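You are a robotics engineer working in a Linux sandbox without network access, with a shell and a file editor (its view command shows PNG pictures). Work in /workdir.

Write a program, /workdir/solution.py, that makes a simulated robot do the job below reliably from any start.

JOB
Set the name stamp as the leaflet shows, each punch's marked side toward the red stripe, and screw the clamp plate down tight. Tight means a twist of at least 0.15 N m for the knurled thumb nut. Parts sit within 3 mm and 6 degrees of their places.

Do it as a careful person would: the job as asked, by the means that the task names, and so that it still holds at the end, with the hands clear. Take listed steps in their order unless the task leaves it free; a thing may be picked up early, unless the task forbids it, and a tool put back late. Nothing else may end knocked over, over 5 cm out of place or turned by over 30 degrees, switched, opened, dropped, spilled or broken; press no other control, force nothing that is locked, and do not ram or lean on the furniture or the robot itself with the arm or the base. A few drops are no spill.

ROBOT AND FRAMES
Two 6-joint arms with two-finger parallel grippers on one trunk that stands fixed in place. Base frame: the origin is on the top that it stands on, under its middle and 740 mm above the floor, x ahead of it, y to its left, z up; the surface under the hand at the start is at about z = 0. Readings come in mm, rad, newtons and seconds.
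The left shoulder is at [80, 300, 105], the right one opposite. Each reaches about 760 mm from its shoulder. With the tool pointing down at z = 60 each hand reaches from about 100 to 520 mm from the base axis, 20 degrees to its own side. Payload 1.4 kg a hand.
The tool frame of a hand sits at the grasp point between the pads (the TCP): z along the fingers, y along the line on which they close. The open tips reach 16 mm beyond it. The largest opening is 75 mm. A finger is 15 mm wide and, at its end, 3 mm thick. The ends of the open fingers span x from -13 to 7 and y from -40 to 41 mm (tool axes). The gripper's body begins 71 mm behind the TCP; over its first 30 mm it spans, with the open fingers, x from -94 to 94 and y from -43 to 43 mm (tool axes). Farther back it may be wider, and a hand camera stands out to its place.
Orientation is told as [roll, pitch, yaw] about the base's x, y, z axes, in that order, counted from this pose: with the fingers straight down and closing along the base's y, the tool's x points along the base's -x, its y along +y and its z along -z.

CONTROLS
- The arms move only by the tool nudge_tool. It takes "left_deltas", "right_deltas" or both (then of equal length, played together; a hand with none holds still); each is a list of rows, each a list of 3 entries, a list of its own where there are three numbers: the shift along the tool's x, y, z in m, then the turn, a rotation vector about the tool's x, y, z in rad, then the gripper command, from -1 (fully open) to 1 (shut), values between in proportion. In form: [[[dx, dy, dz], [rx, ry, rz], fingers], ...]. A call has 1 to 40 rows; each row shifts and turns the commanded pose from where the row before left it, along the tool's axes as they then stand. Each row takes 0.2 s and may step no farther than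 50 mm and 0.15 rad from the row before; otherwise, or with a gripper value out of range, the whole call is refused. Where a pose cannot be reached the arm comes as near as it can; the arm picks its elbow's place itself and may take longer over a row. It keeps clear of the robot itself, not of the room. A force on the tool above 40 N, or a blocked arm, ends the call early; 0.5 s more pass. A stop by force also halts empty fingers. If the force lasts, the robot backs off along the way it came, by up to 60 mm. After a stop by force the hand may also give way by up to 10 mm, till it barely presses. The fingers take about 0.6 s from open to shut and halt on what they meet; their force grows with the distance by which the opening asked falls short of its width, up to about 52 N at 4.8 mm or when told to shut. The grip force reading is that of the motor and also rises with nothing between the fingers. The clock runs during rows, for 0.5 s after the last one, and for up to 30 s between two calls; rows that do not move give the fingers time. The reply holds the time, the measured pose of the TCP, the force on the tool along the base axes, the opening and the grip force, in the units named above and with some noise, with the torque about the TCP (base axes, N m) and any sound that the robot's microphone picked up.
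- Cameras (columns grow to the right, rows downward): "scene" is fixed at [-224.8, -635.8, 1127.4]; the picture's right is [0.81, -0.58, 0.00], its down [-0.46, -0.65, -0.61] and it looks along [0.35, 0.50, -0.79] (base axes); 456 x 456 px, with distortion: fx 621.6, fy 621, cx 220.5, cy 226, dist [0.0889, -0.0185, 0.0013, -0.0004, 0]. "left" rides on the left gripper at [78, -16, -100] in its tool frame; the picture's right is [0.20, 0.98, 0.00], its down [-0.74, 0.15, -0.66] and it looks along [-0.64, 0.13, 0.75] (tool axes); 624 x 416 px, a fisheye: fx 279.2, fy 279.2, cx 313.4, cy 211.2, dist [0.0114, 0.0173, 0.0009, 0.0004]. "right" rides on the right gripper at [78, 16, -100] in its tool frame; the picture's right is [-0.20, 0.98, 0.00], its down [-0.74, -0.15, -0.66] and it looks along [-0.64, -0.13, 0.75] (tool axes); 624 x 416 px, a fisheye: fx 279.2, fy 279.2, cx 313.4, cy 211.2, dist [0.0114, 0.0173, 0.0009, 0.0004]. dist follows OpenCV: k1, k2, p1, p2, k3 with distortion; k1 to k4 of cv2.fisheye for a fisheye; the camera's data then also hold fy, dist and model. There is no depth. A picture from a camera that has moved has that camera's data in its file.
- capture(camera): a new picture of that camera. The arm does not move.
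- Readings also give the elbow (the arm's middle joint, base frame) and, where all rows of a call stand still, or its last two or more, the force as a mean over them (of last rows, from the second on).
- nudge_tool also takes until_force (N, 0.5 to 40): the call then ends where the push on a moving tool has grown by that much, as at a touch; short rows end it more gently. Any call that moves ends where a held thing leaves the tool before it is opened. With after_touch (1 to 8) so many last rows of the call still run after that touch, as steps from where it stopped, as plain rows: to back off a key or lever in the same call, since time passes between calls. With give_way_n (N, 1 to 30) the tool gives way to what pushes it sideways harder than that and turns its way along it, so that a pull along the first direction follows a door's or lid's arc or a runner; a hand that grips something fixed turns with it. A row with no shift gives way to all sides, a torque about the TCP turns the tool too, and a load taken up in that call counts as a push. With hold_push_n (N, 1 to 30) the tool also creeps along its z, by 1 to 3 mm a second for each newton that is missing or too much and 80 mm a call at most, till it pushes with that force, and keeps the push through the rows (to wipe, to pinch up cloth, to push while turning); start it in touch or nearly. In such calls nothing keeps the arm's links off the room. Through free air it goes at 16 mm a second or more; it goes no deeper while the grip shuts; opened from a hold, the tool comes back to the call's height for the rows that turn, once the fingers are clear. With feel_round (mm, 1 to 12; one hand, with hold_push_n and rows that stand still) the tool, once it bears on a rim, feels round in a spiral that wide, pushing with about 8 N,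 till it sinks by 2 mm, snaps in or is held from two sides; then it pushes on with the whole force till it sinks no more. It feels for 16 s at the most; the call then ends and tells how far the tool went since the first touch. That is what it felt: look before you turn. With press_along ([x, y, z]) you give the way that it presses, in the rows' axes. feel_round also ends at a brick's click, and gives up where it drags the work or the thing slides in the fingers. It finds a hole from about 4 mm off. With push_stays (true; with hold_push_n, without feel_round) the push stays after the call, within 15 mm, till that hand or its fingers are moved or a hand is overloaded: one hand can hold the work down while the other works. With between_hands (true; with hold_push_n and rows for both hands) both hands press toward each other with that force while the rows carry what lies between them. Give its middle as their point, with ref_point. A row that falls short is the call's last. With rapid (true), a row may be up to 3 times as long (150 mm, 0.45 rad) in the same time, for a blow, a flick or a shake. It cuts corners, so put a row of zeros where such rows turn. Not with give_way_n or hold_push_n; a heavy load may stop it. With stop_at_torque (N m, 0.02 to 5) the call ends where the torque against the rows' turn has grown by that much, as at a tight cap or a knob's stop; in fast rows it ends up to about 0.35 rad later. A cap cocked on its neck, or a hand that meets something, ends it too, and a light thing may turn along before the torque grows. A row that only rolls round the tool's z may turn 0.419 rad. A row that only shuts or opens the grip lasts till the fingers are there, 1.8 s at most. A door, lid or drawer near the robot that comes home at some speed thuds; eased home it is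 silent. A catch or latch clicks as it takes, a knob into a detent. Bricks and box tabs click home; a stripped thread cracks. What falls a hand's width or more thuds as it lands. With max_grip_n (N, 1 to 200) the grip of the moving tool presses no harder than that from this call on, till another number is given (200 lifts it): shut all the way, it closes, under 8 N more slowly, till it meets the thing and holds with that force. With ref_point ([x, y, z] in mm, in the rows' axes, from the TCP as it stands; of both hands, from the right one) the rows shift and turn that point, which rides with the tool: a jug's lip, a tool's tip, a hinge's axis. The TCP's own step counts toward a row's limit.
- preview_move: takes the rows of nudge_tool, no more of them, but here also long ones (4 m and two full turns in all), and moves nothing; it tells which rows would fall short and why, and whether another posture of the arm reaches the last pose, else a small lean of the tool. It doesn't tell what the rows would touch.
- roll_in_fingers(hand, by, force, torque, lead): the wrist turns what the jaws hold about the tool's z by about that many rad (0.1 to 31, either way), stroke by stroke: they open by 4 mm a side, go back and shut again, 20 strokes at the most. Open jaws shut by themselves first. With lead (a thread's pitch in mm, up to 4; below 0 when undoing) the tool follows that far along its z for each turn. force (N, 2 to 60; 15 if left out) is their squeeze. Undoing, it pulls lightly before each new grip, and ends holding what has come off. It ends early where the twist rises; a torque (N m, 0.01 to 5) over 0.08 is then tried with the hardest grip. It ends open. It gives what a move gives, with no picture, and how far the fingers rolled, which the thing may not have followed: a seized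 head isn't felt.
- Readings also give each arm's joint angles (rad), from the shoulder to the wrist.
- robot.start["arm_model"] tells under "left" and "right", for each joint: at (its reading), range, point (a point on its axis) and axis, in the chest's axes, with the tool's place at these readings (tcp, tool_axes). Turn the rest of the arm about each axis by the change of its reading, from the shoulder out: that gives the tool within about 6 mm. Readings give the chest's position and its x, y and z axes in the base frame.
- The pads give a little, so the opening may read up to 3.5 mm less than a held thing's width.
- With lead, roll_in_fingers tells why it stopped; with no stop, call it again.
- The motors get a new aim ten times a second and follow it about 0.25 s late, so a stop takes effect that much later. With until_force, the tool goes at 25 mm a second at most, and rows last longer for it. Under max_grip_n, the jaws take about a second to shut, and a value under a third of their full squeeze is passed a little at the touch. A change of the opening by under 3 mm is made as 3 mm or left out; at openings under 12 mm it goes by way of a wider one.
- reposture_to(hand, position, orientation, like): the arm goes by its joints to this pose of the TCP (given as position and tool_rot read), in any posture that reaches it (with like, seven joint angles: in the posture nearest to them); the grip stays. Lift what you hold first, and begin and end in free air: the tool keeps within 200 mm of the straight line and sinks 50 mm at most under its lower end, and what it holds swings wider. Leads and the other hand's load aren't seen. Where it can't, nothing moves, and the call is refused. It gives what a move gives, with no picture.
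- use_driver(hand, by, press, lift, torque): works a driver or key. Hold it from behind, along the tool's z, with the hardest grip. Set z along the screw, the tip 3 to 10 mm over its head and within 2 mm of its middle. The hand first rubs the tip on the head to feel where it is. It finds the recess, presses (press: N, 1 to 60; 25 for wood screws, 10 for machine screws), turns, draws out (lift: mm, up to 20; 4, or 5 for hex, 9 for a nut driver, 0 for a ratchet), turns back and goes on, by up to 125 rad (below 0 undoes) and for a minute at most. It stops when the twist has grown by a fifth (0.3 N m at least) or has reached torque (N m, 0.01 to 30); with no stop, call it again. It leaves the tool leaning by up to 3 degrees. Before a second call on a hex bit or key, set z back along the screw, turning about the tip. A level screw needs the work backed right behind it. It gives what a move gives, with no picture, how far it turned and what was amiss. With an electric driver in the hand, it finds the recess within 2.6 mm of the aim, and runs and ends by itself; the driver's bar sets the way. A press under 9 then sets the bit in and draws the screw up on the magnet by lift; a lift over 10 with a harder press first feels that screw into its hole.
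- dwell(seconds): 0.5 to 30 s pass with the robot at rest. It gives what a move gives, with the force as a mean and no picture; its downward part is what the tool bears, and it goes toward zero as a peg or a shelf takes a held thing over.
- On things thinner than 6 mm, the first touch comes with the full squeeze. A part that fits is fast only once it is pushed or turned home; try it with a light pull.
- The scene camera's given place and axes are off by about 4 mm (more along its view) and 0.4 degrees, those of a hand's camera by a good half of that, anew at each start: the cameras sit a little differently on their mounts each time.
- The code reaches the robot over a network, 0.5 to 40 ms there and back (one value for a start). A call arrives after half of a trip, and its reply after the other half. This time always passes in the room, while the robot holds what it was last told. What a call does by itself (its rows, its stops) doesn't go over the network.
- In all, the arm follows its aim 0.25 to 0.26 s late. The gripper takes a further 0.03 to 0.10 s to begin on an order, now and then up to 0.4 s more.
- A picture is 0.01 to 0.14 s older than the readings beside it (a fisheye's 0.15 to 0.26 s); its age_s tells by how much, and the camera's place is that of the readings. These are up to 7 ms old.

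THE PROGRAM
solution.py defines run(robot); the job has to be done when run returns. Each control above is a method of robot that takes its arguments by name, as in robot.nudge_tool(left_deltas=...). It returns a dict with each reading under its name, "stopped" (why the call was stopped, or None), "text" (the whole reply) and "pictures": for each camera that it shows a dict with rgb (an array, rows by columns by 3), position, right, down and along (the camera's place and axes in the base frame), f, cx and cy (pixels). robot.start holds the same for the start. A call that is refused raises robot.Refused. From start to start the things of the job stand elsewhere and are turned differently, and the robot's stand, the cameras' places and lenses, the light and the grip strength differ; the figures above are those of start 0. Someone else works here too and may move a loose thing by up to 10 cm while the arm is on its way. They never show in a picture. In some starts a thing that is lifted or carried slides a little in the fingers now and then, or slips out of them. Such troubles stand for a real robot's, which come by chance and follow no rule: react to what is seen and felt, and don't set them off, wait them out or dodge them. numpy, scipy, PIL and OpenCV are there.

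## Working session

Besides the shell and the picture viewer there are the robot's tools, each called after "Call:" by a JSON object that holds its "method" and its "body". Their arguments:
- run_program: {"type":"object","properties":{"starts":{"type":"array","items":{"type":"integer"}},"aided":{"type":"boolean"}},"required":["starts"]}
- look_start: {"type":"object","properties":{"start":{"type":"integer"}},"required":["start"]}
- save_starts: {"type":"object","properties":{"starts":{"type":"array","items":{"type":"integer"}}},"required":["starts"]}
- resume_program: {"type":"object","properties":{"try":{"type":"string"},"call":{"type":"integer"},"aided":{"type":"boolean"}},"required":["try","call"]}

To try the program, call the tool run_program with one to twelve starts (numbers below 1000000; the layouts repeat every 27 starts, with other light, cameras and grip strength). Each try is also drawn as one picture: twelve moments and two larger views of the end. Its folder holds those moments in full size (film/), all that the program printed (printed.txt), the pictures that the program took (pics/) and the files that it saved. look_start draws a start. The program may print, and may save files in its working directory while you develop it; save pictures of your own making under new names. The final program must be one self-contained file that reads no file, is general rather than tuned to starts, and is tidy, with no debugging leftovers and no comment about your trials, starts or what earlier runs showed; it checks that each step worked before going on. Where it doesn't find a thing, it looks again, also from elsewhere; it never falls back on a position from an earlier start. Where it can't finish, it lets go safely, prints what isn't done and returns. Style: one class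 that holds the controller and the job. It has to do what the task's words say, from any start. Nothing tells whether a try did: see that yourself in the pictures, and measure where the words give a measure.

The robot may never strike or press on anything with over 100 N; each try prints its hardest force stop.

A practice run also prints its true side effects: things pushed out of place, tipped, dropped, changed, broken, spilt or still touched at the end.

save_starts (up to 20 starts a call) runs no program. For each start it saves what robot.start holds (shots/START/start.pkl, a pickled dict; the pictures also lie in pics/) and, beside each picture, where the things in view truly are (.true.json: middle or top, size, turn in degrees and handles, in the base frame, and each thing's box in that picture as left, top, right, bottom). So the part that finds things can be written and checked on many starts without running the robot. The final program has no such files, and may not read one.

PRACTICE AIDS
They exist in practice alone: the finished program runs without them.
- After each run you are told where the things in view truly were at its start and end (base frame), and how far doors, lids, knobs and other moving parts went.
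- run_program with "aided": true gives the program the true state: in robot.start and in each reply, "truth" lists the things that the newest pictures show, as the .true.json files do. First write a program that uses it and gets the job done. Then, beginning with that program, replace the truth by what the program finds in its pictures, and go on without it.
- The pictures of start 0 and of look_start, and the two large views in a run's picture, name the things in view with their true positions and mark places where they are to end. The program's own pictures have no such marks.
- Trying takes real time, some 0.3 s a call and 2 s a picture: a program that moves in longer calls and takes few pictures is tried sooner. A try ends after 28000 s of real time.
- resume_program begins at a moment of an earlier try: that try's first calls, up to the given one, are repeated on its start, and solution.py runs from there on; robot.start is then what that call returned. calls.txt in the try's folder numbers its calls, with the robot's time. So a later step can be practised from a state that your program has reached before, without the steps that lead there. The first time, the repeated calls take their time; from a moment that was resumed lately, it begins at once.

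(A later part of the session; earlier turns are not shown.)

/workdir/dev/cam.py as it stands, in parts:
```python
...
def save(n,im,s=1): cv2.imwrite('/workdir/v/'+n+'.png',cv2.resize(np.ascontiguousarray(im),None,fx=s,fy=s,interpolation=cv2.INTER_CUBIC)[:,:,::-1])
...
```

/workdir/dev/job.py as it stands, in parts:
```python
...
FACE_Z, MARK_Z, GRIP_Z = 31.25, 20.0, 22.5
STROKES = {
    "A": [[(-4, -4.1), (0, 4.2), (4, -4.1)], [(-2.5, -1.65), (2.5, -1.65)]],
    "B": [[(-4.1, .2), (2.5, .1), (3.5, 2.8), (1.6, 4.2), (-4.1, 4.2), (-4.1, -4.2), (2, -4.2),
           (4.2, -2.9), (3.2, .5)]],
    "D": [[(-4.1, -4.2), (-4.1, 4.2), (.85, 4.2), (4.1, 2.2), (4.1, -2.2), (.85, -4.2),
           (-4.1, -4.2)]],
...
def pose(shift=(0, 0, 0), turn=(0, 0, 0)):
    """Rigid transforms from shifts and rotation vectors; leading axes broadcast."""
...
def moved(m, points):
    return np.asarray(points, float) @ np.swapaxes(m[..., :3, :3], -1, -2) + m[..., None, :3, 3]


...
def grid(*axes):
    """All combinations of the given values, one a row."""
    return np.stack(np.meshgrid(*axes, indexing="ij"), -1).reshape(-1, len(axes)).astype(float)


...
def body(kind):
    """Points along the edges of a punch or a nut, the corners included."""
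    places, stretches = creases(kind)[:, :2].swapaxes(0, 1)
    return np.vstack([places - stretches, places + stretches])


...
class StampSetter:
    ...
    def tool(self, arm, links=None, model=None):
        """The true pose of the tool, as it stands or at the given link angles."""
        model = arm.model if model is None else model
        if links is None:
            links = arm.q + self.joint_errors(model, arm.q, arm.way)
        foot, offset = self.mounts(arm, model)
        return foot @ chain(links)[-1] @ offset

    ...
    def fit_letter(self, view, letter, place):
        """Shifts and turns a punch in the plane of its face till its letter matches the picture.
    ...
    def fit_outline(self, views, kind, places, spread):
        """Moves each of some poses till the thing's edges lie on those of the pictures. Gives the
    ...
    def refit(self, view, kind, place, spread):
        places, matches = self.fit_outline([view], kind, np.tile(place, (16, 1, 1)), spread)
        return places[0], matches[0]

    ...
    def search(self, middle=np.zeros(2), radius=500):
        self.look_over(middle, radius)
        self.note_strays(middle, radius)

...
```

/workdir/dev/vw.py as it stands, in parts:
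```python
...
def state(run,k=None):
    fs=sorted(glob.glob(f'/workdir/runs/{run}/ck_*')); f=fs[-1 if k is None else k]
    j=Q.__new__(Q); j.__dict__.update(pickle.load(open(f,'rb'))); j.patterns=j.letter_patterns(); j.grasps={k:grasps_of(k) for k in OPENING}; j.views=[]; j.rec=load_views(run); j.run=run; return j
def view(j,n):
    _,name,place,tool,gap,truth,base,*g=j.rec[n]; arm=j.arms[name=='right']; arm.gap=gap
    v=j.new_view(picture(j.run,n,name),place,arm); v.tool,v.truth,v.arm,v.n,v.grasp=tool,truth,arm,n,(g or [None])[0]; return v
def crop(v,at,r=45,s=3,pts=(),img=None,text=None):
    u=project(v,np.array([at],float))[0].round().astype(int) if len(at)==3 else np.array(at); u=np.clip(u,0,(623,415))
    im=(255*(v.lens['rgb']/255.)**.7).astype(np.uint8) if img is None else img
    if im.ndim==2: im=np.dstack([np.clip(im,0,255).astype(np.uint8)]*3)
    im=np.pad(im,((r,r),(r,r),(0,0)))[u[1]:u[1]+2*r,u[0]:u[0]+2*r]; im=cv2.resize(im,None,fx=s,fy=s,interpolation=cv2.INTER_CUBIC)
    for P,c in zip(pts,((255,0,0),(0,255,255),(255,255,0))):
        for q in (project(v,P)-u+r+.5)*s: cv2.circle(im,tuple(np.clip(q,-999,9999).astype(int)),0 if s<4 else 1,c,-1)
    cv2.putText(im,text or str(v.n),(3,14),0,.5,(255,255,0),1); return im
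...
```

Call:
{"method": "run_program", "body": {"starts": [48,56,57,58,60,68,71,72,73], "aided": true}}

```text
start 48: the program ran to its end; ended at 1231 s after 685 calls; force stops 0; side effects: none; picture: runs/026_start48/film.png
truly, at the start (base frame, mm): letter punch middle [233.0, -359.0, 25.0], turned -111.0 degrees; letter punch middle [491.0, 9.0, 25.0], turned -67.0 degrees; letter punch middle [220.0, 296.0, 25.0], turned -122.0 degrees; letter punch middle [407.0, 108.0, 25.0], turned -68.0 degrees; letter punch middle [207.0, -13.0, 25.0], turned 88.0 degrees; letter punch middle [462.0, 54.0, 25.0], turned 178.0 degrees; letter punch middle [439.0, -338.0, 25.0], turned 162.0 degrees; letter punch middle [419.0, 249.0, 25.0], turned -87.0 degrees; letter punch middle [312.0, -172.0, 25.0], turned 112.0 degrees; letter punch middle [270.0, 315.0, 25.0], turned -70.0 degrees; letter punch middle [504.0, 85.0, 25.0], turned -52.0 degrees; letter punch middle [204.0, -261.0, 25.0], turned -34.0 degrees; letter punch middle [440.0, -124.0, 25.0], turned -23.0 degrees; clamp plate middle [260.0, -50.0, 22.0], turned -90.0 degrees; knurled thumb nut middle [467.0, -52.0, 14.0], turned -76.0 degrees; knurled thumb nut middle [476.0, -207.0, 14.0], turned -160.0 degrees
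truly, at the end (base frame, mm): letter punch middle [390.0, -116.0, 31.0], turned -90.0 degrees; letter punch middle [390.0, -97.0, 31.0], turned -90.0 degrees; letter punch middle [390.0, -78.0, 31.0], turned -91.0 degrees; letter punch middle [390.0, -59.0, 31.0], turned -91.0 degrees; letter punch middle [360.0, -50.0, 31.0], turned -90.0 degrees; letter punch middle [360.0, -11.0, 31.0], turned -90.0 degrees; letter punch middle [391.0, -2.0, 31.0], turned -91.0 degrees; letter punch middle [390.0, 17.0, 31.0], turned -91.0 degrees; letter punch middle [360.0, -88.0, 31.0], turned -90.0 degrees; letter punch middle [360.0, -69.0, 31.0], turned -91.0 degrees; letter punch middle [390.0, -40.0, 31.0], turned -90.0 degrees; letter punch middle [390.0, -21.0, 31.0], turned -91.0 degrees; letter punch middle [360.0, -31.0, 31.0], turned -91.0 degrees; clamp plate middle [375.0, -49.0, 30.0], turned -90.0 degrees; knurled thumb nut middle [375.0, -162.0, 38.0], turned -106.0 degrees; knurled thumb nut middle [376.0, 62.0, 38.0], turned -137.0 degrees

start 56: the program ran to its end; ended at 1213 s after 647 calls; force stops 0; side effects: none; picture: runs/026_start56/film.png
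truly, at the start (base frame, mm): letter punch middle [204.0, -73.0, 25.0], turned 13.0 degrees; letter punch middle [314.0, 264.0, 25.0], turned -55.0 degrees; letter punch middle [158.0, 193.0, 8.0], turned 92.0 degrees; letter punch middle [494.0, 241.0, 25.0], turned 166.0 degrees; letter punch middle [227.0, -270.0, 25.0], turned 56.0 degrees; letter punch middle [460.0, -23.0, 25.0], turned -34.0 degrees; letter punch middle [371.0, -288.0, 25.0], turned 97.0 degrees; letter punch middle [420.0, 375.0, 25.0], turned 105.0 degrees; letter punch middle [437.0, 87.0, 25.0], turned -53.0 degrees; letter punch middle [210.0, 344.0, 25.0], turned -158.0 degrees; letter punch middle [316.0, 56.0, 25.0], turned 135.0 degrees; letter punch middle [254.0, -316.0, 25.0], turned 120.0 degrees; letter punch middle [472.0, 152.0, 25.0], turned -139.0 degrees; clamp plate middle [260.0, 50.0, 22.0], turned -90.0 degrees; knurled thumb nut middle [419.0, 222.0, 14.0], turned 158.0 degrees; knurled thumb nut middle [464.0, -95.0, 14.0], turned -18.0 degrees
truly, at the end (base frame, mm): letter punch middle [390.0, -17.0, 31.0], turned -90.0 degrees; letter punch middle [390.0, 3.0, 31.0], turned -90.0 degrees; letter punch middle [390.0, 21.0, 31.0], turned -91.0 degrees; letter punch middle [390.0, 40.0, 31.0], turned -91.0 degrees; letter punch middle [360.0, 50.0, 31.0], turned -90.0 degrees; letter punch middle [390.0, 78.0, 31.0], turned -90.0 degrees; letter punch middle [390.0, 97.0, 31.0], turned -91.0 degrees; letter punch middle [390.0, 60.0, 31.0], turned -90.0 degrees; letter punch middle [360.0, 12.0, 31.0], turned -89.0 degrees; letter punch middle [360.0, 31.0, 31.0], turned -90.0 degrees; letter punch middle [390.0, 117.0, 31.0], turned -90.0 degrees; letter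 punch middle [360.0, 69.0, 31.0], turned -90.0 degrees; letter punch middle [360.0, 88.0, 31.0], turned -90.0 degrees; clamp plate middle [375.0, 51.0, 30.0], turned -90.0 degrees; knurled thumb nut middle [375.0, 162.0, 38.0], turned -7.0 degrees; knurled thumb nut middle [375.0, -62.0, 38.0], turned -177.0 degrees

start 57: the program ran to its end; ended at 1167 s after 640 calls; force stops 0; side effects: none; picture: runs/026_start57/film.png
truly, at the start (base frame, mm): letter punch middle [207.0, -344.0, 25.0], turned 159.0 degrees; letter punch middle [332.0, 161.0, 25.0], turned -120.0 degrees; letter punch middle [170.0, -37.0, 16.0], turned 97.0 degrees; letter punch middle [439.0, -28.0, 25.0], turned -63.0 degrees; letter punch middle [260.0, -270.0, 25.0], turned -17.0 degrees; letter punch middle [492.0, 94.0, 25.0], turned 56.0 degrees; letter punch middle [536.0, -320.0, 8.0], turned 90.0 degrees; letter punch middle [356.0, 256.0, 25.0], turned 74.0 degrees; letter punch middle [403.0, -236.0, 25.0], turned -170.0 degrees; letter punch middle [171.0, 130.0, 16.0], turned -96.0 degrees; letter punch middle [438.0, 20.0, 25.0], turned 142.0 degrees; letter punch middle [190.0, -213.0, 25.0], turned -173.0 degrees; letter punch middle [469.0, -166.0, 25.0], turned 174.0 degrees; clamp plate middle [260.0, -50.0, 22.0], turned -90.0 degrees; knurled thumb nut middle [504.0, 170.0, 14.0], turned -19.0 degrees; knurled thumb nut middle [478.0, -86.0, 14.0], turned -60.0 degrees
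truly, at the end (base frame, mm): letter punch middle [390.0, -116.0, 31.0], turned -89.0 degrees; letter punch middle [390.0, -97.0, 31.0], turned -89.0 degrees; letter punch middle [390.0, -78.0, 31.0], turned -90.0 degrees; letter punch middle [360.0, -69.0, 31.0], turned -89.0 degrees; letter punch middle [390.0, 17.0, 31.0], turned -90.0 degrees; letter punch middle [360.0, -11.0, 31.0], turned -90.0 degrees; letter punch middle [390.0, -2.0, 31.0], turned -90.0 degrees; letter punch middle [390.0, -40.0, 31.0], turned -90.0 degrees; letter punch middle [360.0, -87.0, 31.0], turned -90.0 degrees; letter punch middle [390.0, -59.0, 31.0], turned -90.0 degrees; letter punch middle [360.0, -49.0, 31.0], turned -90.0 degrees; letter punch middle [360.0, -30.0, 31.0], turned -90.0 degrees; letter punch middle [390.0, -21.0, 31.0], turned -90.0 degrees; clamp plate middle [374.0, -50.0, 30.0], turned -90.0 degrees; knurled thumb nut middle [375.0, 62.0, 38.0], turned -97.0 degrees; knurled thumb nut middle [376.0, -162.0, 38.0], turned -86.0 degrees

start 58: the program ran to its end; ended at 1452 s after 742 calls; force stops 0; side effects: none; picture: runs/026_start58/film.png
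truly, at the start (base frame, mm): letter punch middle [232.0, -111.0, 25.0], turned 68.0 degrees; letter punch middle [484.0, 83.0, 25.0], turned -142.0 degrees; letter punch middle [245.0, 405.0, 25.0], turned 38.0 degrees; letter punch middle [441.0, 190.0, 25.0], turned -27.0 degrees; letter punch middle [197.0, 117.0, 25.0], turned 110.0 degrees; letter punch middle [319.0, 192.0, 25.0], turned -27.0 degrees; letter punch middle [437.0, -281.0, 25.0], turned 78.0 degrees; letter punch middle [543.0, 330.0, 8.0], turned 97.0 degrees; letter punch middle [367.0, -111.0, 25.0], turned -116.0 degrees; letter punch middle [190.0, 194.0, 25.0], turned 179.0 degrees; letter punch middle [456.0, 45.0, 25.0], turned -160.0 degrees; letter punch middle [164.0, 14.0, 8.0], turned 180.0 degrees; letter punch middle [450.0, 141.0, 25.0], turned 98.0 degrees; clamp plate middle [260.0, 50.0, 22.0], turned -90.0 degrees; knurled thumb nut middle [489.0, -14.0, 14.0], turned 149.0 degrees; knurled thumb nut middle [498.0, -97.0, 14.0], turned -145.0 degrees
truly, at the end (base frame, mm): letter punch middle [389.0, -16.0, 31.0], turned -90.0 degrees; letter punch middle [390.0, 3.0, 31.0], turned -90.0 degrees; letter punch middle [389.0, 22.0, 31.0], turned -90.0 degrees; letter punch middle [389.0, 41.0, 31.0], turned -91.0 degrees; letter punch middle [389.0, 117.0, 31.0], turned -90.0 degrees; letter punch middle [389.0, 79.0, 31.0], turned -90.0 degrees; letter punch middle [389.0, 98.0, 31.0], turned -90.0 degrees; letter punch middle [359.0, 50.0, 31.0], turned -89.0 degrees; letter punch middle [360.0, 12.0, 31.0], turned -90.0 degrees; letter punch middle [359.0, 31.0, 31.0], turned -90.0 degrees; letter punch middle [389.0, 60.0, 31.0], turned -90.0 degrees; letter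 punch middle [359.0, 88.0, 31.0], turned -90.0 degrees; letter punch middle [359.0, 69.0, 31.0], turned -90.0 degrees; clamp plate middle [374.0, 51.0, 30.0], turned -90.0 degrees; knurled thumb nut middle [374.0, -62.0, 38.0], turned -101.0 degrees; knurled thumb nut middle [375.0, 162.0, 38.0], turned -100.0 degrees

start 60: the program ran to its end; ended at 1424 s after 723 calls; force stops 0; side effects: none; picture: runs/026_start60/film.png
truly, at the start (base frame, mm): letter punch middle [151.0, -203.0, 8.0], turned 153.0 degrees; letter punch middle [429.0, 216.0, 25.0], turned 21.0 degrees; letter punch middle [283.0, 214.0, 25.0], turned 89.0 degrees; letter punch middle [453.0, -43.0, 25.0], turned 25.0 degrees; letter punch middle [146.0, -33.0, 8.0], turned -92.0 degrees; letter punch middle [336.0, 254.0, 25.0], turned 114.0 degrees; letter punch middle [418.0, -236.0, 25.0], turned 52.0 degrees; letter punch middle [378.0, 372.0, 25.0], turned -58.0 degrees; letter punch middle [501.0, -137.0, 25.0], turned -169.0 degrees; letter punch middle [279.0, 456.0, 8.0], turned 16.0 degrees; letter punch middle [440.0, 65.0, 25.0], turned 50.0 degrees; letter punch middle [168.0, 39.0, 16.0], turned -95.0 degrees; letter punch middle [478.0, 124.0, 25.0], turned 101.0 degrees; clamp plate middle [260.0, 50.0, 22.0], turned -90.0 degrees; knurled thumb nut middle [392.0, 285.0, 14.0], turned -75.0 degrees; knurled thumb nut middle [454.0, -83.0, 14.0], turned -11.0 degrees
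truly, at the end (base frame, mm): letter punch middle [390.0, -16.0, 31.0], turned -90.0 degrees; letter punch middle [390.0, 3.0, 31.0], turned -90.0 degrees; letter punch middle [390.0, 22.0, 31.0], turned -90.0 degrees; letter punch middle [360.0, 31.0, 31.0], turned -90.0 degrees; letter punch middle [390.0, 117.0, 31.0], turned -90.0 degrees; letter punch middle [359.0, 69.0, 31.0], turned -90.0 degrees; letter punch middle [389.0, 98.0, 31.0], turned -90.0 degrees; letter punch middle [390.0, 60.0, 31.0], turned -90.0 degrees; letter punch middle [360.0, 12.0, 31.0], turned -90.0 degrees; letter punch middle [390.0, 41.0, 31.0], turned -90.0 degrees; letter punch middle [359.0, 50.0, 31.0], turned -90.0 degrees; letter punch middle [390.0, 79.0, 31.0], turned -90.0 degrees; letter punch middle [359.0, 88.0, 31.0], turned -90.0 degrees; clamp plate middle [374.0, 51.0, 30.0], turned -90.0 degrees; knurled thumb nut middle [375.0, 162.0, 38.0], turned 86.0 degrees; knurled thumb nut middle [375.0, -62.0, 38.0], turned -11.0 degrees

start 68: the program ran to its end; ended at 1670 s after 867 calls; force stops 0; side effects: none; picture: runs/026_start68/film.png
truly, at the start (base frame, mm): letter punch middle [102.0, -179.0, 8.0], turned 69.0 degrees; letter punch middle [375.0, 191.0, 25.0], turned 150.0 degrees; letter punch middle [93.0, 130.0, 8.0], turned -134.0 degrees; letter punch middle [376.0, 233.0, 25.0], turned -172.0 degrees; letter punch middle [169.0, -242.0, 25.0], turned -65.0 degrees; letter punch middle [391.0, 74.0, 25.0], turned -170.0 degrees; letter punch middle [361.0, -343.0, 25.0], turned 134.0 degrees; letter punch middle [269.0, 315.0, 25.0], turned 81.0 degrees; letter punch middle [265.0, 30.0, 25.0], turned 116.0 degrees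; letter punch middle [105.0, 191.0, 8.0], turned 76.0 degrees; letter punch middle [418.0, 209.0, 25.0], turned 16.0 degrees; letter punch middle [101.0, -105.0, 8.0], turned -91.0 degrees; letter punch middle [427.0, -126.0, 25.0], turned 115.0 degrees; clamp plate middle [210.0, 0.0, 22.0], turned -90.0 degrees; knurled thumb nut middle [442.0, 140.0, 14.0], turned 154.0 degrees; knurled thumb nut middle [429.0, -200.0, 14.0], turned 86.0 degrees
truly, at the end (base frame, mm): letter punch middle [339.0, -66.0, 31.0], turned -91.0 degrees; letter punch middle [339.0, -48.0, 31.0], turned -90.0 degrees; letter punch middle [340.0, -29.0, 31.0], turned -90.0 degrees; letter punch middle [310.0, -19.0, 31.0], turned -90.0 degrees; letter punch middle [310.0, 0.0, 31.0], turned -90.0 degrees; letter punch middle [340.0, 29.0, 31.0], turned -90.0 degrees; letter punch middle [340.0, 48.0, 31.0], turned -90.0 degrees; letter punch middle [340.0, 67.0, 31.0], turned -90.0 degrees; letter punch middle [309.0, -38.0, 31.0], turned -90.0 degrees; letter punch middle [339.0, -9.0, 31.0], turned -90.0 degrees; letter punch middle [340.0, 10.0, 31.0], turned -90.0 degrees; letter punch middle [310.0, 38.0, 31.0], turned -90.0 degrees; letter punch middle [310.0, 19.0, 31.0], turned -90.0 degrees; clamp plate middle [325.0, 1.0, 30.0], turned -90.0 degrees; knurled thumb nut middle [325.0, 112.0, 38.0], turned 128.0 degrees; knurled thumb nut middle [324.0, -112.0, 38.0], turned -60.0 degrees
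Trouble with punch 1 of line 1: stopped in row 10 (right hand): the held thing left the tool; the commanded pose is now the measured one.

start 71: the program ran to its end; ended at 1188 s after 622 calls; force stops 0; side effects: none; picture: runs/026_start71/film.png
truly, at the start (base frame, mm): letter punch middle [218.0, -415.0, 25.0], turned -34.0 degrees; letter punch middle [395.0, 89.0, 25.0], turned -147.0 degrees; letter punch middle [154.0, -55.0, 25.0], turned 23.0 degrees; letter punch middle [279.0, 103.0, 25.0], turned 2.0 degrees; letter punch middle [149.0, -311.0, 25.0], turned 69.0 degrees; letter punch middle [396.0, 49.0, 25.0], turned 64.0 degrees; letter punch middle [385.0, -303.0, 25.0], turned -122.0 degrees; letter punch middle [431.0, 246.0, 25.0], turned -51.0 degrees; letter punch middle [446.0, -243.0, 25.0], turned 80.0 degrees; letter punch middle [152.0, 213.0, 25.0], turned 65.0 degrees; letter punch middle [446.0, -91.0, 25.0], turned -31.0 degrees; letter punch middle [189.0, -361.0, 25.0], turned -51.0 degrees; letter punch middle [389.0, -189.0, 25.0], turned 124.0 degrees; clamp plate middle [210.0, -50.0, 22.0], turned -90.0 degrees; knurled thumb nut middle [459.0, 97.0, 12.0], turned 63.0 degrees; knurled thumb nut middle [371.0, -246.0, 14.0], turned 3.0 degrees
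truly, at the end (base frame, mm): letter punch middle [340.0, -117.0, 31.0], turned -90.0 degrees; letter punch middle [340.0, -98.0, 31.0], turned -90.0 degrees; letter punch middle [340.0, -79.0, 31.0], turned -90.0 degrees; letter punch middle [340.0, -59.0, 31.0], turned -90.0 degrees; letter punch middle [310.0, -50.0, 31.0], turned -90.0 degrees; letter punch middle [310.0, -31.0, 31.0], turned -90.0 degrees; letter punch middle [340.0, -2.0, 31.0], turned -90.0 degrees; letter punch middle [340.0, -41.0, 31.0], turned -90.0 degrees; letter punch middle [310.0, -88.0, 31.0], turned -90.0 degrees; letter punch middle [310.0, -69.0, 31.0], turned -90.0 degrees; letter punch middle [340.0, 16.0, 31.0], turned -90.0 degrees; letter punch middle [310.0, -12.0, 31.0], turned -90.0 degrees; letter punch middle [340.0, -21.0, 31.0], turned -90.0 degrees; clamp plate middle [325.0, -51.0, 30.0], turned -90.0 degrees; knurled thumb nut middle [325.0, -162.0, 38.0], turned 156.0 degrees; knurled thumb nut middle [325.0, 62.0, 38.0], turned 75.0 degrees

start 72: the program ran to its end; ended at 1477 s after 780 calls; force stops 0; side effects: none; picture: runs/026_start72/film.png
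truly, at the start (base frame, mm): letter punch middle [137.0, -28.0, 25.0], turned -22.0 degrees; letter punch middle [399.0, 230.0, 25.0], turned 77.0 degrees; letter punch middle [113.0, 15.0, 16.0], turned -3.0 degrees; letter punch middle [434.0, 149.0, 25.0], turned -32.0 degrees; letter punch middle [406.0, -11.0, 25.0], turned 77.0 degrees; letter punch middle [277.0, -348.0, 25.0], turned 169.0 degrees; letter punch middle [274.0, 366.0, 25.0], turned -114.0 degrees; letter punch middle [417.0, -86.0, 25.0], turned 49.0 degrees; letter punch middle [154.0, 252.0, 25.0], turned -76.0 degrees; letter punch middle [404.0, 192.0, 25.0], turned 115.0 degrees; letter punch middle [187.0, -155.0, 25.0], turned -20.0 degrees; letter punch middle [266.0, -143.0, 25.0], turned 45.0 degrees; clamp plate middle [210.0, 0.0, 22.0], turned -90.0 degrees; knurled thumb nut middle [313.0, 229.0, 14.0], turned -97.0 degrees; knurled thumb nut middle [459.0, 20.0, 12.0], turned 57.0 degrees; spare punch middle [276.0, -276.0, 25.0], turned -85.0 degrees
truly, at the end (base frame, mm): letter punch middle [340.0, -66.0, 31.0], turned -90.0 degrees; letter punch middle [340.0, -48.0, 31.0], turned -90.0 degrees; letter punch middle [340.0, -28.0, 31.0], turned -90.0 degrees; letter punch middle [340.0, -9.0, 31.0], turned -90.0 degrees; letter punch middle [310.0, 0.0, 31.0], turned -90.0 degrees; letter punch middle [310.0, 38.0, 31.0], turned -90.0 degrees; letter punch middle [340.0, 48.0, 31.0], turned -90.0 degrees; letter punch middle [340.0, 10.0, 31.0], turned -90.0 degrees; letter punch middle [310.0, -38.0, 31.0], turned -90.0 degrees; letter punch middle [310.0, -19.0, 31.0], turned -90.0 degrees; letter punch middle [340.0, 67.0, 31.0], turned -90.0 degrees; letter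 punch middle [340.0, 29.0, 31.0], turned -90.0 degrees; letter punch middle [310.0, 19.0, 31.0], turned -90.0 degrees; clamp plate middle [325.0, 1.0, 30.0], turned -90.0 degrees; knurled thumb nut middle [325.0, 112.0, 38.0], turned -89.0 degrees; knurled thumb nut middle [325.0, -112.0, 38.0], turned -56.0 degrees
Trouble with the right nut: the nut is no longer where it was seen.

start 73: the program ran to its end; ended at 1505 s after 826 calls; force stops 0; side effects: none; picture: runs/026_start73/film.png
truly, at the start (base frame, mm): letter punch middle [113.0, -165.0, 16.0], turned 71.0 degrees; letter punch middle [289.0, 57.0, 25.0], turned -92.0 degrees; letter punch middle [105.0, -63.0, 8.0], turned 92.0 degrees; letter punch middle [250.0, 86.0, 25.0], turned 3.0 degrees; letter punch middle [378.0, 54.0, 25.0], turned -38.0 degrees; letter punch middle [383.0, -373.0, 25.0], turned -14.0 degrees; letter punch middle [380.0, 142.0, 25.0], turned -67.0 degrees; letter punch middle [432.0, -122.0, 25.0], turned 139.0 degrees; letter punch middle [160.0, 226.0, 25.0], turned 168.0 degrees; letter punch middle [395.0, -36.0, 25.0], turned -105.0 degrees; letter punch middle [420.0, -81.0, 25.0], turned 136.0 degrees; clamp plate middle [210.0, -100.0, 22.0], turned -90.0 degrees; knurled thumb nut middle [435.0, 17.0, 14.0], turned 73.0 degrees; knurled thumb nut middle [447.0, -235.0, 14.0], turned 172.0 degrees; spare punch middle [276.0, -280.0, 25.0], turned -84.0 degrees; spare punch middle [276.0, -328.0, 25.0], turned -93.0 degrees
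truly, at the end (base frame, mm): letter punch middle [341.0, -167.0, 31.0], turned -91.0 degrees; letter punch middle [341.0, -148.0, 31.0], turned -90.0 degrees; letter punch middle [341.0, -129.0, 31.0], turned -90.0 degrees; letter punch middle [341.0, -110.0, 31.0], turned -90.0 degrees; letter punch middle [311.0, -100.0, 31.0], turned -90.0 degrees; letter punch middle [310.0, -81.0, 31.0], turned -90.0 degrees; letter punch middle [340.0, -53.0, 31.0], turned -90.0 degrees; letter punch middle [340.0, -34.0, 31.0], turned -90.0 degrees; letter punch middle [311.0, -138.0, 31.0], turned -91.0 degrees; letter punch middle [311.0, -120.0, 31.0], turned -89.0 degrees; letter punch middle [340.0, -91.0, 31.0], turned -90.0 degrees; letter punch middle [310.0, -62.0, 31.0], turned -90.0 degrees; letter punch middle [340.0, -72.0, 31.0], turned -90.0 degrees; clamp plate middle [325.0, -101.0, 30.0], turned -90.0 degrees; knurled thumb nut middle [326.0, -212.0, 38.0], turned 24.0 degrees; knurled thumb nut middle [325.0, 12.0, 38.0], turned 39.0 degrees
Trouble with punch 3 of line 1: the punch does not go into its pocket.
Trouble with punch 7 of line 1: stopped in row 6 (right hand): the held thing left the tool; the commanded pose is now the measured one.
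```

```bash
cd /workdir && grep -n -A48 "== punch 3 of line 1" runs/026_start73/log.txt | cut -c1-200 | head -60; for f in runs/026_*/log.txt; do echo $f over $(grep -c "   over \[" $f) slid $(grep -c slid $f) unsure $(grep -c UNSURE $f) stud $(grep -c "over stud" $f) plate $(grep -c "plate in hand" $f); done
```

```text
45:121 235 == punch 3 of line 1 real 267 cpu 25 MB 348
46-121 235   plan punch [-175.   38.] 45.0 left -97.5 3.0 -> [-95. 234.] [-0.97 -0.17 -0.16] 2 145
47-126 250    measure outline punch None [-0.5  -0.07 -0.46 -0.    1.08 -0.17] 0.54
48-128 255    down 39.0 [-0.17 -1.33 -0.57]
49-130 257    at grasp [-0.19  0.44  0.4  -0.15  0.09  0.2 ]
50-131 258    holds 14.3 [ 0.02 -0.37  0.83 -0.38  0.08 -0.02]
51-137 275    put [-0.7  -0.48  0.38]
52-141 280 strays punch [([-112.0, 231.0], 119)]
53-143 282   examine punch [-111.55  230.94   24.2 ] 2 match 0.52 rival 0.32 free 0.55 [-95.81 232.59  19.62] [-0.98 -0.14 -0.16] [-95.49 232.11  17.42] [-0.99 -0.12 -0.07]
54-143 282 strays nut []
55-143 282 things R(-135,326) A(-117,-334) H(88,-273) K(-19,-276) L(-19,-228) E(-19,-180) B(137,-22) S(83,154) R(-45,186) S(125,19) A(100,64) S(-129,-282) A(85,242) nut(140,117) nut(152,-135) punch~(-
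56-143 282   plan punch [-96. 233.] 30.3 right -45.0 3.0 -> [112. -72.] [0. 0. 1.] 1 18
57-148 293    measure outline punch None [-0.13  0.07  0.45 -0.    0.03 -0.  ] 0.61
58-150 299    down 39.0 [-0.91  0.89 -0.57]
59-155 303    at grasp [-0.95 -0.51 -0.09  0.04 -0.42  0.06]
60-156 304    holds 13.8 [-1.06 -0.04  0.04 -0.05 -0.42  0.16]
61-161 319    put [-0.38  0.21  0.42]
62-165 325 strays punch []
63-165 325 strays nut []
64-165 325   mark H [  87.95 -272.88] 1 0.0242472 0.56
65-165 325 things R(-135,326) A(-117,-334) H(88,-273) K(-19,-276) L(-19,-228) E(-19,-180) B(137,-22) S(83,154) R(-45,186) S(125,19) A(100,64) S(-129,-282) A(85,242) nut(140,117) nut(152,-135) V(111,-7
66-165 325   plan V [111. -72.] 15.7 right 5.0 0.0 -> [  40. -236.] [0. 0. 1.] 1 1
67-169 331    measure letter V [ 0.25 -0.12  0.    0.    0.    0.71] 0.98
68-171 335    down 39.0 [ 1.3  -0.67  0.73]
69-175 339    at grasp [ 0.08  0.42 -0.46 -0.17  0.12  0.09]
70-176 340    holds 11.2 [ 0.39  0.7   0.91 -0.4   0.11  0.03]
71-181 352    put [-0.63  0.42  0.31]
72-183 355   plan V [  39. -236.] 3.5 direct right 10.0 0.0
73-186 362    measure letter V [-0.45 -0.23  0.    0.    0.   -1.07] 0.98
74-188 366    down 39.0 [ 0.21  1.46 -0.3 ]
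75-192 370    at grasp [ 0.39 -0.34  0.16  0.35  0.06  0.17]
76-193 371    holds 11.2 [ 0.56 -0.57  0.13  0.38  0.05  0.34]
77-202 383    over [1.52 1.61 8.88] [  9.88 -11.77   0.23]
78-203 385    dipped [1.58 1.86 8.52] [ 10.39 -11.49   0.18]
79-204 388    cornered [0.98 1.24 7.94] [ 11.71 -12.68  -0.14]
80-205 392    upright [ 2.78  3.5  12.52] [ 1.66 -0.13 -0.42]
81-206 395    down [ 2.7   3.81 12.2 ] [ 2.42  0.25 -0.31]
82-215 406    over [ 5.27  3.01 10.27] [ 10.14 -12.45   0.08]
83-216 408    dipped [5.14 4.25 9.75] [ 10.68 -12.14   0.04]
84-217 412    cornered [4.5  4.84 9.56] [ 12.35 -13.12   0.21]
85-218 416    upright [ 5.14  7.79 12.41] [ 1.98 -0.63 -0.52]
86-218 416    down [ 5.14  7.79 12.41] [ 1.98 -0.63 -0.52]
87-227 426    over [4.97 3.33 9.63] [ 10.86 -12.39  -0.03]
88-228 429    dipped [5.19 5.17 8.96] [ 11.27 -12.25  -0.41]
89-229 432    cornered [4.21 5.23 8.82] [ 12.32 -12.91  -0.05]
90-230 436    upright [ 4.74  8.01 12.08] [ 1.6  -0.48 -1.  ]
91-230 436    down [ 4.74  8.01 12.08] [ 1.6  -0.48 -1.  ]
92-239 447    over [4.25 5.16 9.12] [ 10.47 -12.32   0.2 ]
93-240 449    dipped [4.59 7.36 8.49] [ 11.26 -11.92   0.13]
--
98:242 456 == punch 3 of line 1 real 567 cpu 39 MB 348
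99-248 468    put [-2.26  2.62 11.34]
100-250 472   plan V [110. -69.] 3.6 direct right 10.0 0.0
101-254 475    measure letter V [-4.15 -0.52  0.    0.    0.   -0.03] 0.98
102-257 481    down 39.0 [ 1.66 -1.21 12.61]
103-262 485    at grasp [-1.27  0.34 -1.16 -0.24 -0.29  0.22]
104-263 486    holds 10.9 [-2.45  1.45 -1.14 -0.63 -0.58  0.21]
105-272 499    over [3.03 7.2  6.81] [  9.94 -11.89  -0.3 ]
106-273 501    dipped [ 1.35  7.59 -2.27] [ 10.97 -11.53  -0.18]
107-274 503    cornered [-1.29 -0.39 -1.02] [  9.43 -11.13  -0.13]
runs/026_start48/log.txt over 13 slid 1 unsure 0 stud 2 plate 4
runs/026_start56/log.txt over 13 slid 0 unsure 0 stud 2 plate 4
runs/026_start57/log.txt over 13 slid 0 unsure 0 stud 2 plate 4
runs/026_start58/log.txt over 13 slid 0 unsure 0 stud 2 plate 4
runs/026_start60/log.txt over 13 slid 0 unsure 0 stud 2 plate 4
runs/026_start68/log.txt over 13 slid 0 unsure 0 stud 2 plate 4
runs/026_start71/log.txt over 13 slid 0 unsure 0 stud 2 plate 4
runs/026_start72/log.txt over 13 slid 0 unsure 0 stud 2 plate 4
runs/026_start73/log.txt over 18 slid 0 unsure 0 stud 2 plate 4
```

```bash
cd /workdir && python3 - <<'E'
import re,glob,numpy as np
np.set_printoptions(precision=2,suppress=True,linewidth=200)
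def vec(l): return np.array(re.findall(r'\[([^\]]*)\]',l)[0].split(),float)
for run in ('025','026'):
    M=[];Dn=[];Ms=[];H=[]
    for f in sorted(glob.glob(f'runs/{run}_*/log.txt')):
        for l in open(f):
            if re.search(r'measure (punch|letter) [A-Z] ',l) and float(l.split()[-1])>.68: M.append(vec(l)); Ms.append(float(l.split()[-1]))
            if re.search(r'   down \[',l):
                v=vec(l)
                if v[2]<-9: Dn.append(v)
            if '   holds' in l: H.append(vec(l))
    M,Dn,H=map(np.array,(M,Dn,H))
    print(run,len(M),'measure rms',np.sqrt((M**2).mean(0)),'max',abs(M).max(0),'match pct',np.percentile(Ms,[0,2,10,50]))
    print('  seated',len(Dn),Dn.mean(0),Dn.std(0)); print('  holds',H.mean(0),H.std(0),abs(H).max(0))
E
grep -h "measure outline\|measure plate" runs/026_*/log.txt | awk '{print $4,$5,$NF}' | sort | awk '{a[$1" "($2~/\[/?"":$2)]=a[$1" "($2~/\[/?"":$2)]" "$NF} END{for(k in a)print k,a[k]}'; grep -B3 -A12 "no longer" runs/026_start72/log.txt | cut -c1-220
```

```text
025 230 measure rms [0.61 0.58 0.   0.   0.   0.87] max [3.84 2.85 0.   0.   0.   2.55] match pct [0.83 0.91 0.94 0.97]
  seated 95 [ -0.07  -0.48 -11.39] [0.8  0.52 0.77]
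  holds [-0.03  0.02 -0.24  0.01 -0.03  0.  ] [1.02 0.71 1.03 0.18 0.22 0.22] [4.56 2.62 3.34 0.76 1.13 1.03]
026 287 measure rms [0.51 0.41 0.   0.   0.   0.86] max [4.15 1.85 0.   0.   0.   3.35] match pct [0.75 0.92 0.94 0.97]
  seated 113 [ -0.1   -0.39 -11.48] [0.76 0.54 0.7 ]
  holds [-0.11  0.11 -0.03  0.01 -0.04  0.01] [0.71 0.62 0.98 0.2  0.17 0.2 ] [3.75 4.41 5.85 0.63 0.66 0.59]
outline punch  0.35 0.44 0.46 0.46 0.49 0.51 0.52 0.53 0.54 0.54 0.54 0.57 0.58 0.59 0.6 0.6 0.6 0.61 0.61 0.62 0.62 0.62 0.62 0.62 0.64 0.65
outline nut  0.22 0.44 0.5 0.55 0.6 0.65 0.66 0.74 0.75 0.75 0.75 0.76 0.76 0.78 0.78 0.78 0.79 0.79 0.79 0.79 0.8 0.8 0.8 0.81 0.82 0.82
plate   0.96 0.96 0.96 0.96 0.96 0.96 0.96 0.96 0.96
677 1287 things K(-19,-276) L(-19,-229) E(-19,-181) nut(-82,4)
677 1287   plan nut [-82.   4.] 4.3 direct right 0.0 0.0
681 1302    measure outline nut None [-3.75 14.56  0.    0.    0.    0.  ] 0.22
681 1302 TROUBLE the right nut the nut is no longer where it was seen
681 1302 == the right nut real 1318 cpu 102 MB 369
691 1316 strays punch []
691 1316 strays nut [([-27.0, 80.0], 159)]
691 1316   examine nut [-26.62  80.1   19.9 ] 3 match 0.75 rival 0.00 free 0.78 [-26.13  83.08   9.2 ] [0. 0. 1.] [-26.22  83.15   9.91] [-0.01 -0.07  1.  ]
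691 1316 things K(-19,-276) L(-19,-229) E(-19,-181) nut(-26,83)
691 1316   plan nut [-26.  83.] 7.4 direct right 0.0 0.0
694 1322    measure outline nut None [-0.27  0.1   0.    0.    0.    0.  ] 0.65
696 1326    down 51.0 [0.51 0.83 0.49]
699 1329    at grasp [ 0.15 -0.1   0.25  0.11  0.08 -0.1 ]
700 1331    holds 24.2 [ 0.07 -0.    0.24 -0.01  0.15  0.02]
709 1342    over stud [-0.5  -0.11 43.67]
710 1344    on stud [-0.61 -0.07 42.06]
```

```bash
cd /workdir && cat > dev/t46.py <<'E'
import sys; sys.path[:0]=['/workdir/dev']
from vw import *
j=state('026_start73',3)
ims=[]
for n in [n for n in j.rec if 193<n<275 and j.rec[n][7] is not None]:
    v=view(j,n); P=v.tool@v.grasp
    starts = pose(np.outer(range(-18, 0), Z)) @ P
    pl,m=j.fit_outline([v],'punch',starts,(0.3,0.3,1,0,0,0))
    m0=j.refit(v,'punch',P,(.3,.3,.3,0,0,0))[1]
    print(n,(pl[0]-P)[:3,3],m[0],m0)
    ims.append(crop(v,moved(P,[10*Z])[0],50,4,[moved(P,body('punch'))]))
cam.save('a',cam.grid(ims,3))
E
python3 dev/t46.py
```

```text
196 [ 1.78 -0.87 -7.68] 0.22715988217294347 0.2075347010327171
209 [  1.45  -0.51 -21.81] 0.2168263438420577 0.21474833592973008
221 [  2.19  -0.94 -14.06] 0.3188501747388021 0.2816247020533355
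233 [-0.74  1.    1.1 ] 0.2604814865647229 0.26561508256515765
246 [ -0.98  -0.76 -16.06] 0.37376540676595493 0.23714415493625368
266 [ 0.77  0.8  -1.92] 0.4172061693833891 0.4155772614239696
```

View /workdir/v/a.png

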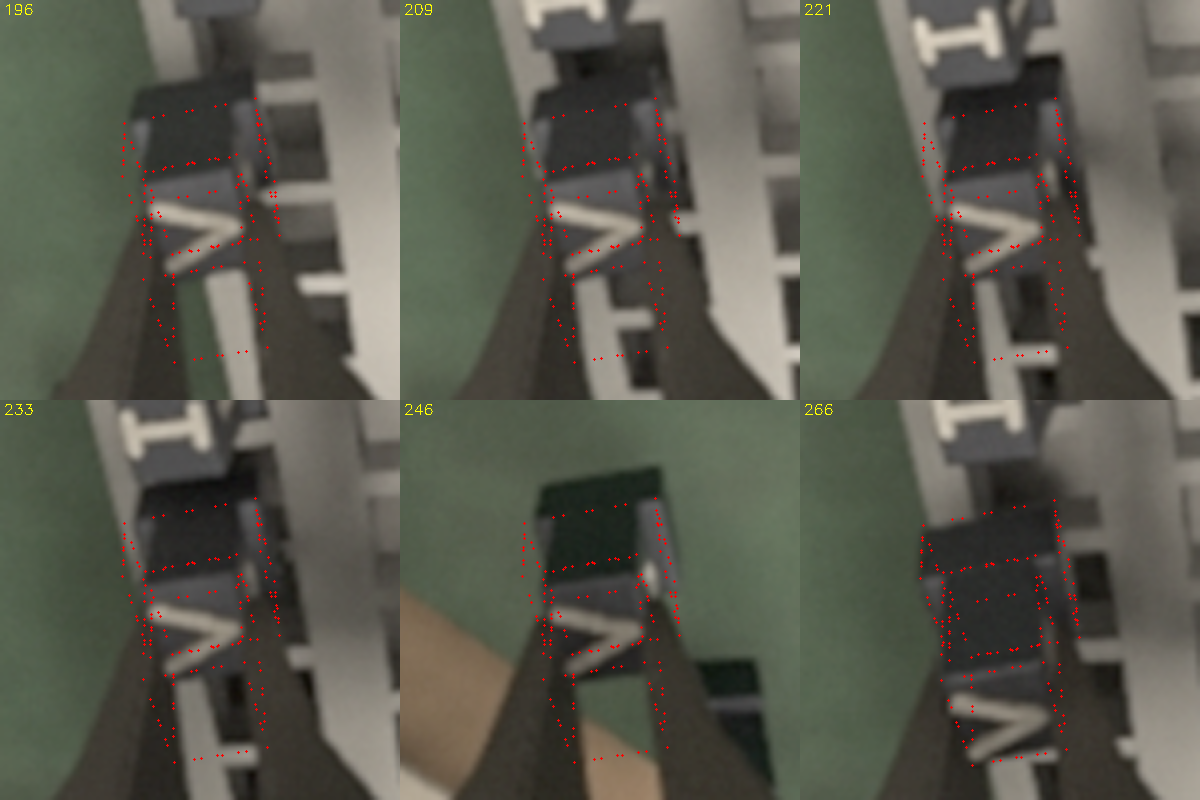

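```bash
cd /workdir && cat > dev/t47.py <<'E'
import sys,re; sys.path[:0]=['/workdir/dev']
from vw import *
rows=[]
for run in sorted(glob.glob('runs/02[256]_start*')):
    run=run.split('/')[-1]; j=state(run,1)
    log=[l.split() for l in open(f'runs/{run}/log.txt') if l[0].isdigit()]
    meas=[(int(l[0]),l[4] if l[2:4]!=['measure','outline'] else l[5]) for l in log if l[2]=='measure' and len(l)>5]
    slid={int(l[0]):' '.join(l[2:]) for l in log if l[2]=='slid'}
    for n,r in j.rec.items():
        if r[7] is None: continue
        letter=[m for k,m in meas if k<n][-1]
        if letter not in STROKES: continue
        v=view(j,n); P=v.tool@v.grasp
        if P[2,2]<.8: continue
        p0,m0=j.fit_letter(v,letter,P)
        fits=[j.fit_letter(v,letter,pose(-d*Z)@P) for d in range(0,19,3)]
        k=int(np.argmax([f[1] for f in fits])); p,m=fits[k]
        # the slide for which the letter needs no shift
        face=moved(p,[FACE_Z*Z])[0]; f0=moved(P,[FACE_Z*Z])[0]; eye=v.pose[:3,3]; u=(face-eye)/norm(face-eye)
        A=np.c_[u,Z]; s=np.linalg.lstsq(A,f0-eye,rcond=None)[0]
        rows.append((run,n,letter,m0,norm((p0-P)[:3,3]),m,s[1],norm(A@s-(f0-eye)),gap:=r[4],slid.get(n,'')))
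pickle.dump(rows,open('/tmp/rows.pkl','wb'))
print(len(rows))
ok=[r for r in rows if r[5]>.7 and abs(r[6])<3.5]
print('ok',len(ok),np.percentile([r[6] for r in ok],[0,2,50,98,100]),np.percentile([r[5] for r in ok],[0,2,10,50]))
for r in rows:
    if r not in ok or r[-1]: print(*[round(x,2) if isinstance(x,float) else x for x in r])
E
python3 dev/t47.py 2>&1 | tail -90
```

```text
026_start56 148 V -0.13 2.68 -0.08 4.56 1.85 11.0 
026_start56 161 V 0.68 0.81 0.68 -0.58 0.53 11.0 
026_start56 184 R 0.57 1.04 0.57 0.74 0.33 11.0 
026_start56 198 R 0.6 1.64 0.6 1.18 0.13 11.0 
026_start56 217 A 0.5 2.02 0.5 -1.09 0.73 11.0 
026_start56 245 S -0.37 0.74 0.02 20.55 0.38 11.0 
026_start56 267 H 0.2 3.85 0.22 8.51 2.01 11.0 
026_start56 340 R 0.69 1.24 0.69 1.12 0.1 11.0 
026_start56 360 A 0.53 2.09 0.58 2.09 0.29 14.0 
026_start56 390 S 0.55 2.8 0.55 1.17 1.26 11.0 
026_start56 414 S 0.09 1.86 0.24 14.42 0.56 14.0 
026_start56 434 S 0.19 1.76 0.32 5.74 2.85 11.0 
026_start57 108 I -0.43 2.98 0.83 7.79 1.47 11.1 
026_start57 183 A 0.44 0.88 0.44 -0.09 0.87 10.9 
026_start57 270 H 0.59 0.62 0.59 -0.48 0.1 11.1 
026_start57 290 A 0.89 0.28 0.89 16.69 1.45 14.1 
026_start57 362 A 0.21 2.86 0.55 2.82 0.94 14.1 
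026_start57 416 S -0.37 3.06 0.09 3.15 2.33 10.9 
026_start58 80 D 0.65 0.98 0.65 -0.37 0.87 11.0 
026_start58 120 I 0.67 0.63 0.83 6.34 1.39 11.2 
026_start58 145 V 0.15 1.02 0.58 4.08 1.77 11.0 
026_start58 197 A 0.04 2.47 0.33 3.82 1.08 11.0 
026_start58 220 S 0.58 0.6 0.58 -0.33 0.16 11.0 
026_start58 254 H -0.05 0.58 0.28 5.27 4.84 11.2 
026_start58 296 B 0.63 0.31 0.63 -0.21 0.09 11.2 
026_start58 327 R -0.22 1.26 0.03 9.04 3.44 11.2 
026_start58 419 A 0.67 1.89 0.67 0.99 0.89 11.2 
026_start58 440 S 0.66 0.64 0.66 -0.13 0.62 14.0 
026_start58 453 S 0.51 2.49 0.51 -1.14 0.03 11.0 
026_start58 476 S -0.29 1.92 0.22 10.56 0.05 14.0 
026_start58 489 S 0.24 0.38 0.24 0.16 0.03 11.2 
026_start60 204 I 0.63 0.97 0.63 0.55 0.26 10.8 
026_start60 241 R 0.22 1.5 0.31 4.31 2.04 11.2 
026_start60 267 A -0.14 1.15 0.27 1.65 1.88 10.8 
026_start60 285 S 0.27 1.11 0.27 -0.62 0.03 10.8 
026_start60 304 H 0.65 1.33 0.65 1.35 0.04 10.8 
026_start60 319 H 0.44 0.62 0.44 -0.19 0.46 10.8 
026_start60 340 A 0.57 2.55 0.63 2.4 0.02 10.8 
026_start60 356 A 0.24 1.67 0.24 -0.12 1.65 10.8 
026_start60 374 B 0.18 3.14 0.29 4.88 2.47 11.2 
026_start60 393 R 0.06 0.22 0.61 1.71 0.05 11.2 
026_start60 406 R 0.51 1.34 0.51 1.04 0.4 11.2 
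026_start60 429 A -0.0 5.74 0.17 18.23 0.42 11.2 
026_start60 442 A 0.07 3.98 0.39 8.16 1.78 11.2 
026_start60 475 S 0.29 1.78 0.29 -0.82 0.12 11.2 
026_start60 499 S -0.22 4.35 0.33 6.29 1.79 11.2 
026_start60 513 S -0.01 3.88 0.31 15.09 1.69 11.2 
026_start68 308 I 0.69 1.04 0.69 -1.36 0.16 14.0 
026_start68 324 I 0.0 3.48 0.55 3.06 0.14 11.1 
026_start68 356 V 0.67 1.82 0.67 1.5 0.39 11.1 
026_start68 390 R 0.33 2.51 0.33 1.58 0.76 11.1 
026_start68 414 A 0.26 0.68 0.26 0.29 0.34 11.1 
026_start68 436 S -0.64 0.6 0.42 2.59 0.66 11.1 
026_start68 454 H 0.45 1.22 0.45 0.7 0.45 11.1 
026_start68 480 A 0.48 0.52 0.48 0.03 0.5 11.1 
026_start68 503 B 0.0 2.26 0.0 1.95 0.75 14.0 
026_start68 553 R 0.62 1.06 0.62 0.71 0.49 11.1 
026_start68 584 A 0.59 1.56 0.59 -0.61 0.45 11.1 
026_start68 634 S 0.7 0.32 0.7 -0.08 0.32 14.0 
026_start68 647 S 0.36 2.78 0.37 5.81 1.19 11.1 
026_start71 74 D -0.45 2.34 0.59 3.34 0.09 10.9 
026_start71 105 I 0.67 0.95 0.78 6.84 1.01 11.2 
026_start71 123 V 0.32 0.96 0.32 -0.53 0.4 10.9 
026_start71 145 R 0.58 0.79 0.58 -0.42 0.1 10.9 
026_start71 162 A 0.67 0.34 0.67 -0.16 0.23 10.9 
026_start71 201 H 0.67 0.8 0.67 0.76 0.08 11.2 
026_start71 219 A -0.16 3.58 0.14 6.1 4.16 10.9 
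026_start71 292 R 0.3 1.58 0.47 2.97 0.19 14.0 
026_start71 308 R 0.58 1.76 0.58 1.56 0.22 11.2 
026_start71 386 S -0.09 3.05 0.42 13.77 1.32 14.0 
026_start72 79 D 0.66 0.92 0.66 0.89 0.21 11.1 
026_start72 108 I 0.24 0.66 0.37 4.12 0.89 11.1 
026_start72 130 V 0.31 2.25 0.31 -1.11 1.44 11.2 
026_start72 149 R 0.26 0.9 0.26 -0.5 0.33 11.1 
026_start72 167 A 0.8 0.54 0.91 16.81 0.87 14.0 
026_start72 245 H 0.67 0.52 0.67 0.58 0.02 11.1 
026_start72 260 H 0.7 0.65 0.7 0.47 0.03 11.2 
026_start72 379 R 0.7 0.71 0.7 0.66 0.01 11.1 
026_start72 472 S -0.28 0.91 0.1 15.57 0.3 14.0 
026_start72 486 S 0.67 0.55 0.67 0.12 0.44 11.1 
026_start73 179 V 0.7 0.29 0.7 -0.22 0.18 11.2 
026_start73 196 V -0.11 2.37 0.47 19.3 2.95 10.9 
026_start73 209 V 0.51 1.54 0.8 18.35 3.31 10.9 
026_start73 221 V -0.02 3.85 0.69 18.57 3.48 10.9 
026_start73 233 V 0.31 3.39 0.88 17.36 3.19 10.9 
026_start73 246 V -0.05 4.08 0.91 15.09 0.22 10.9 
026_start73 305 R -0.0 3.48 0.23 7.27 0.94 10.9 
026_start73 439 A -0.17 2.16 0.21 1.46 2.74 10.9 
026_start73 461 B 0.7 1.13 0.7 0.89 0.59 11.2 
026_start73 545 S -0.01 1.18 0.18 14.98 0.67 10.9 
```

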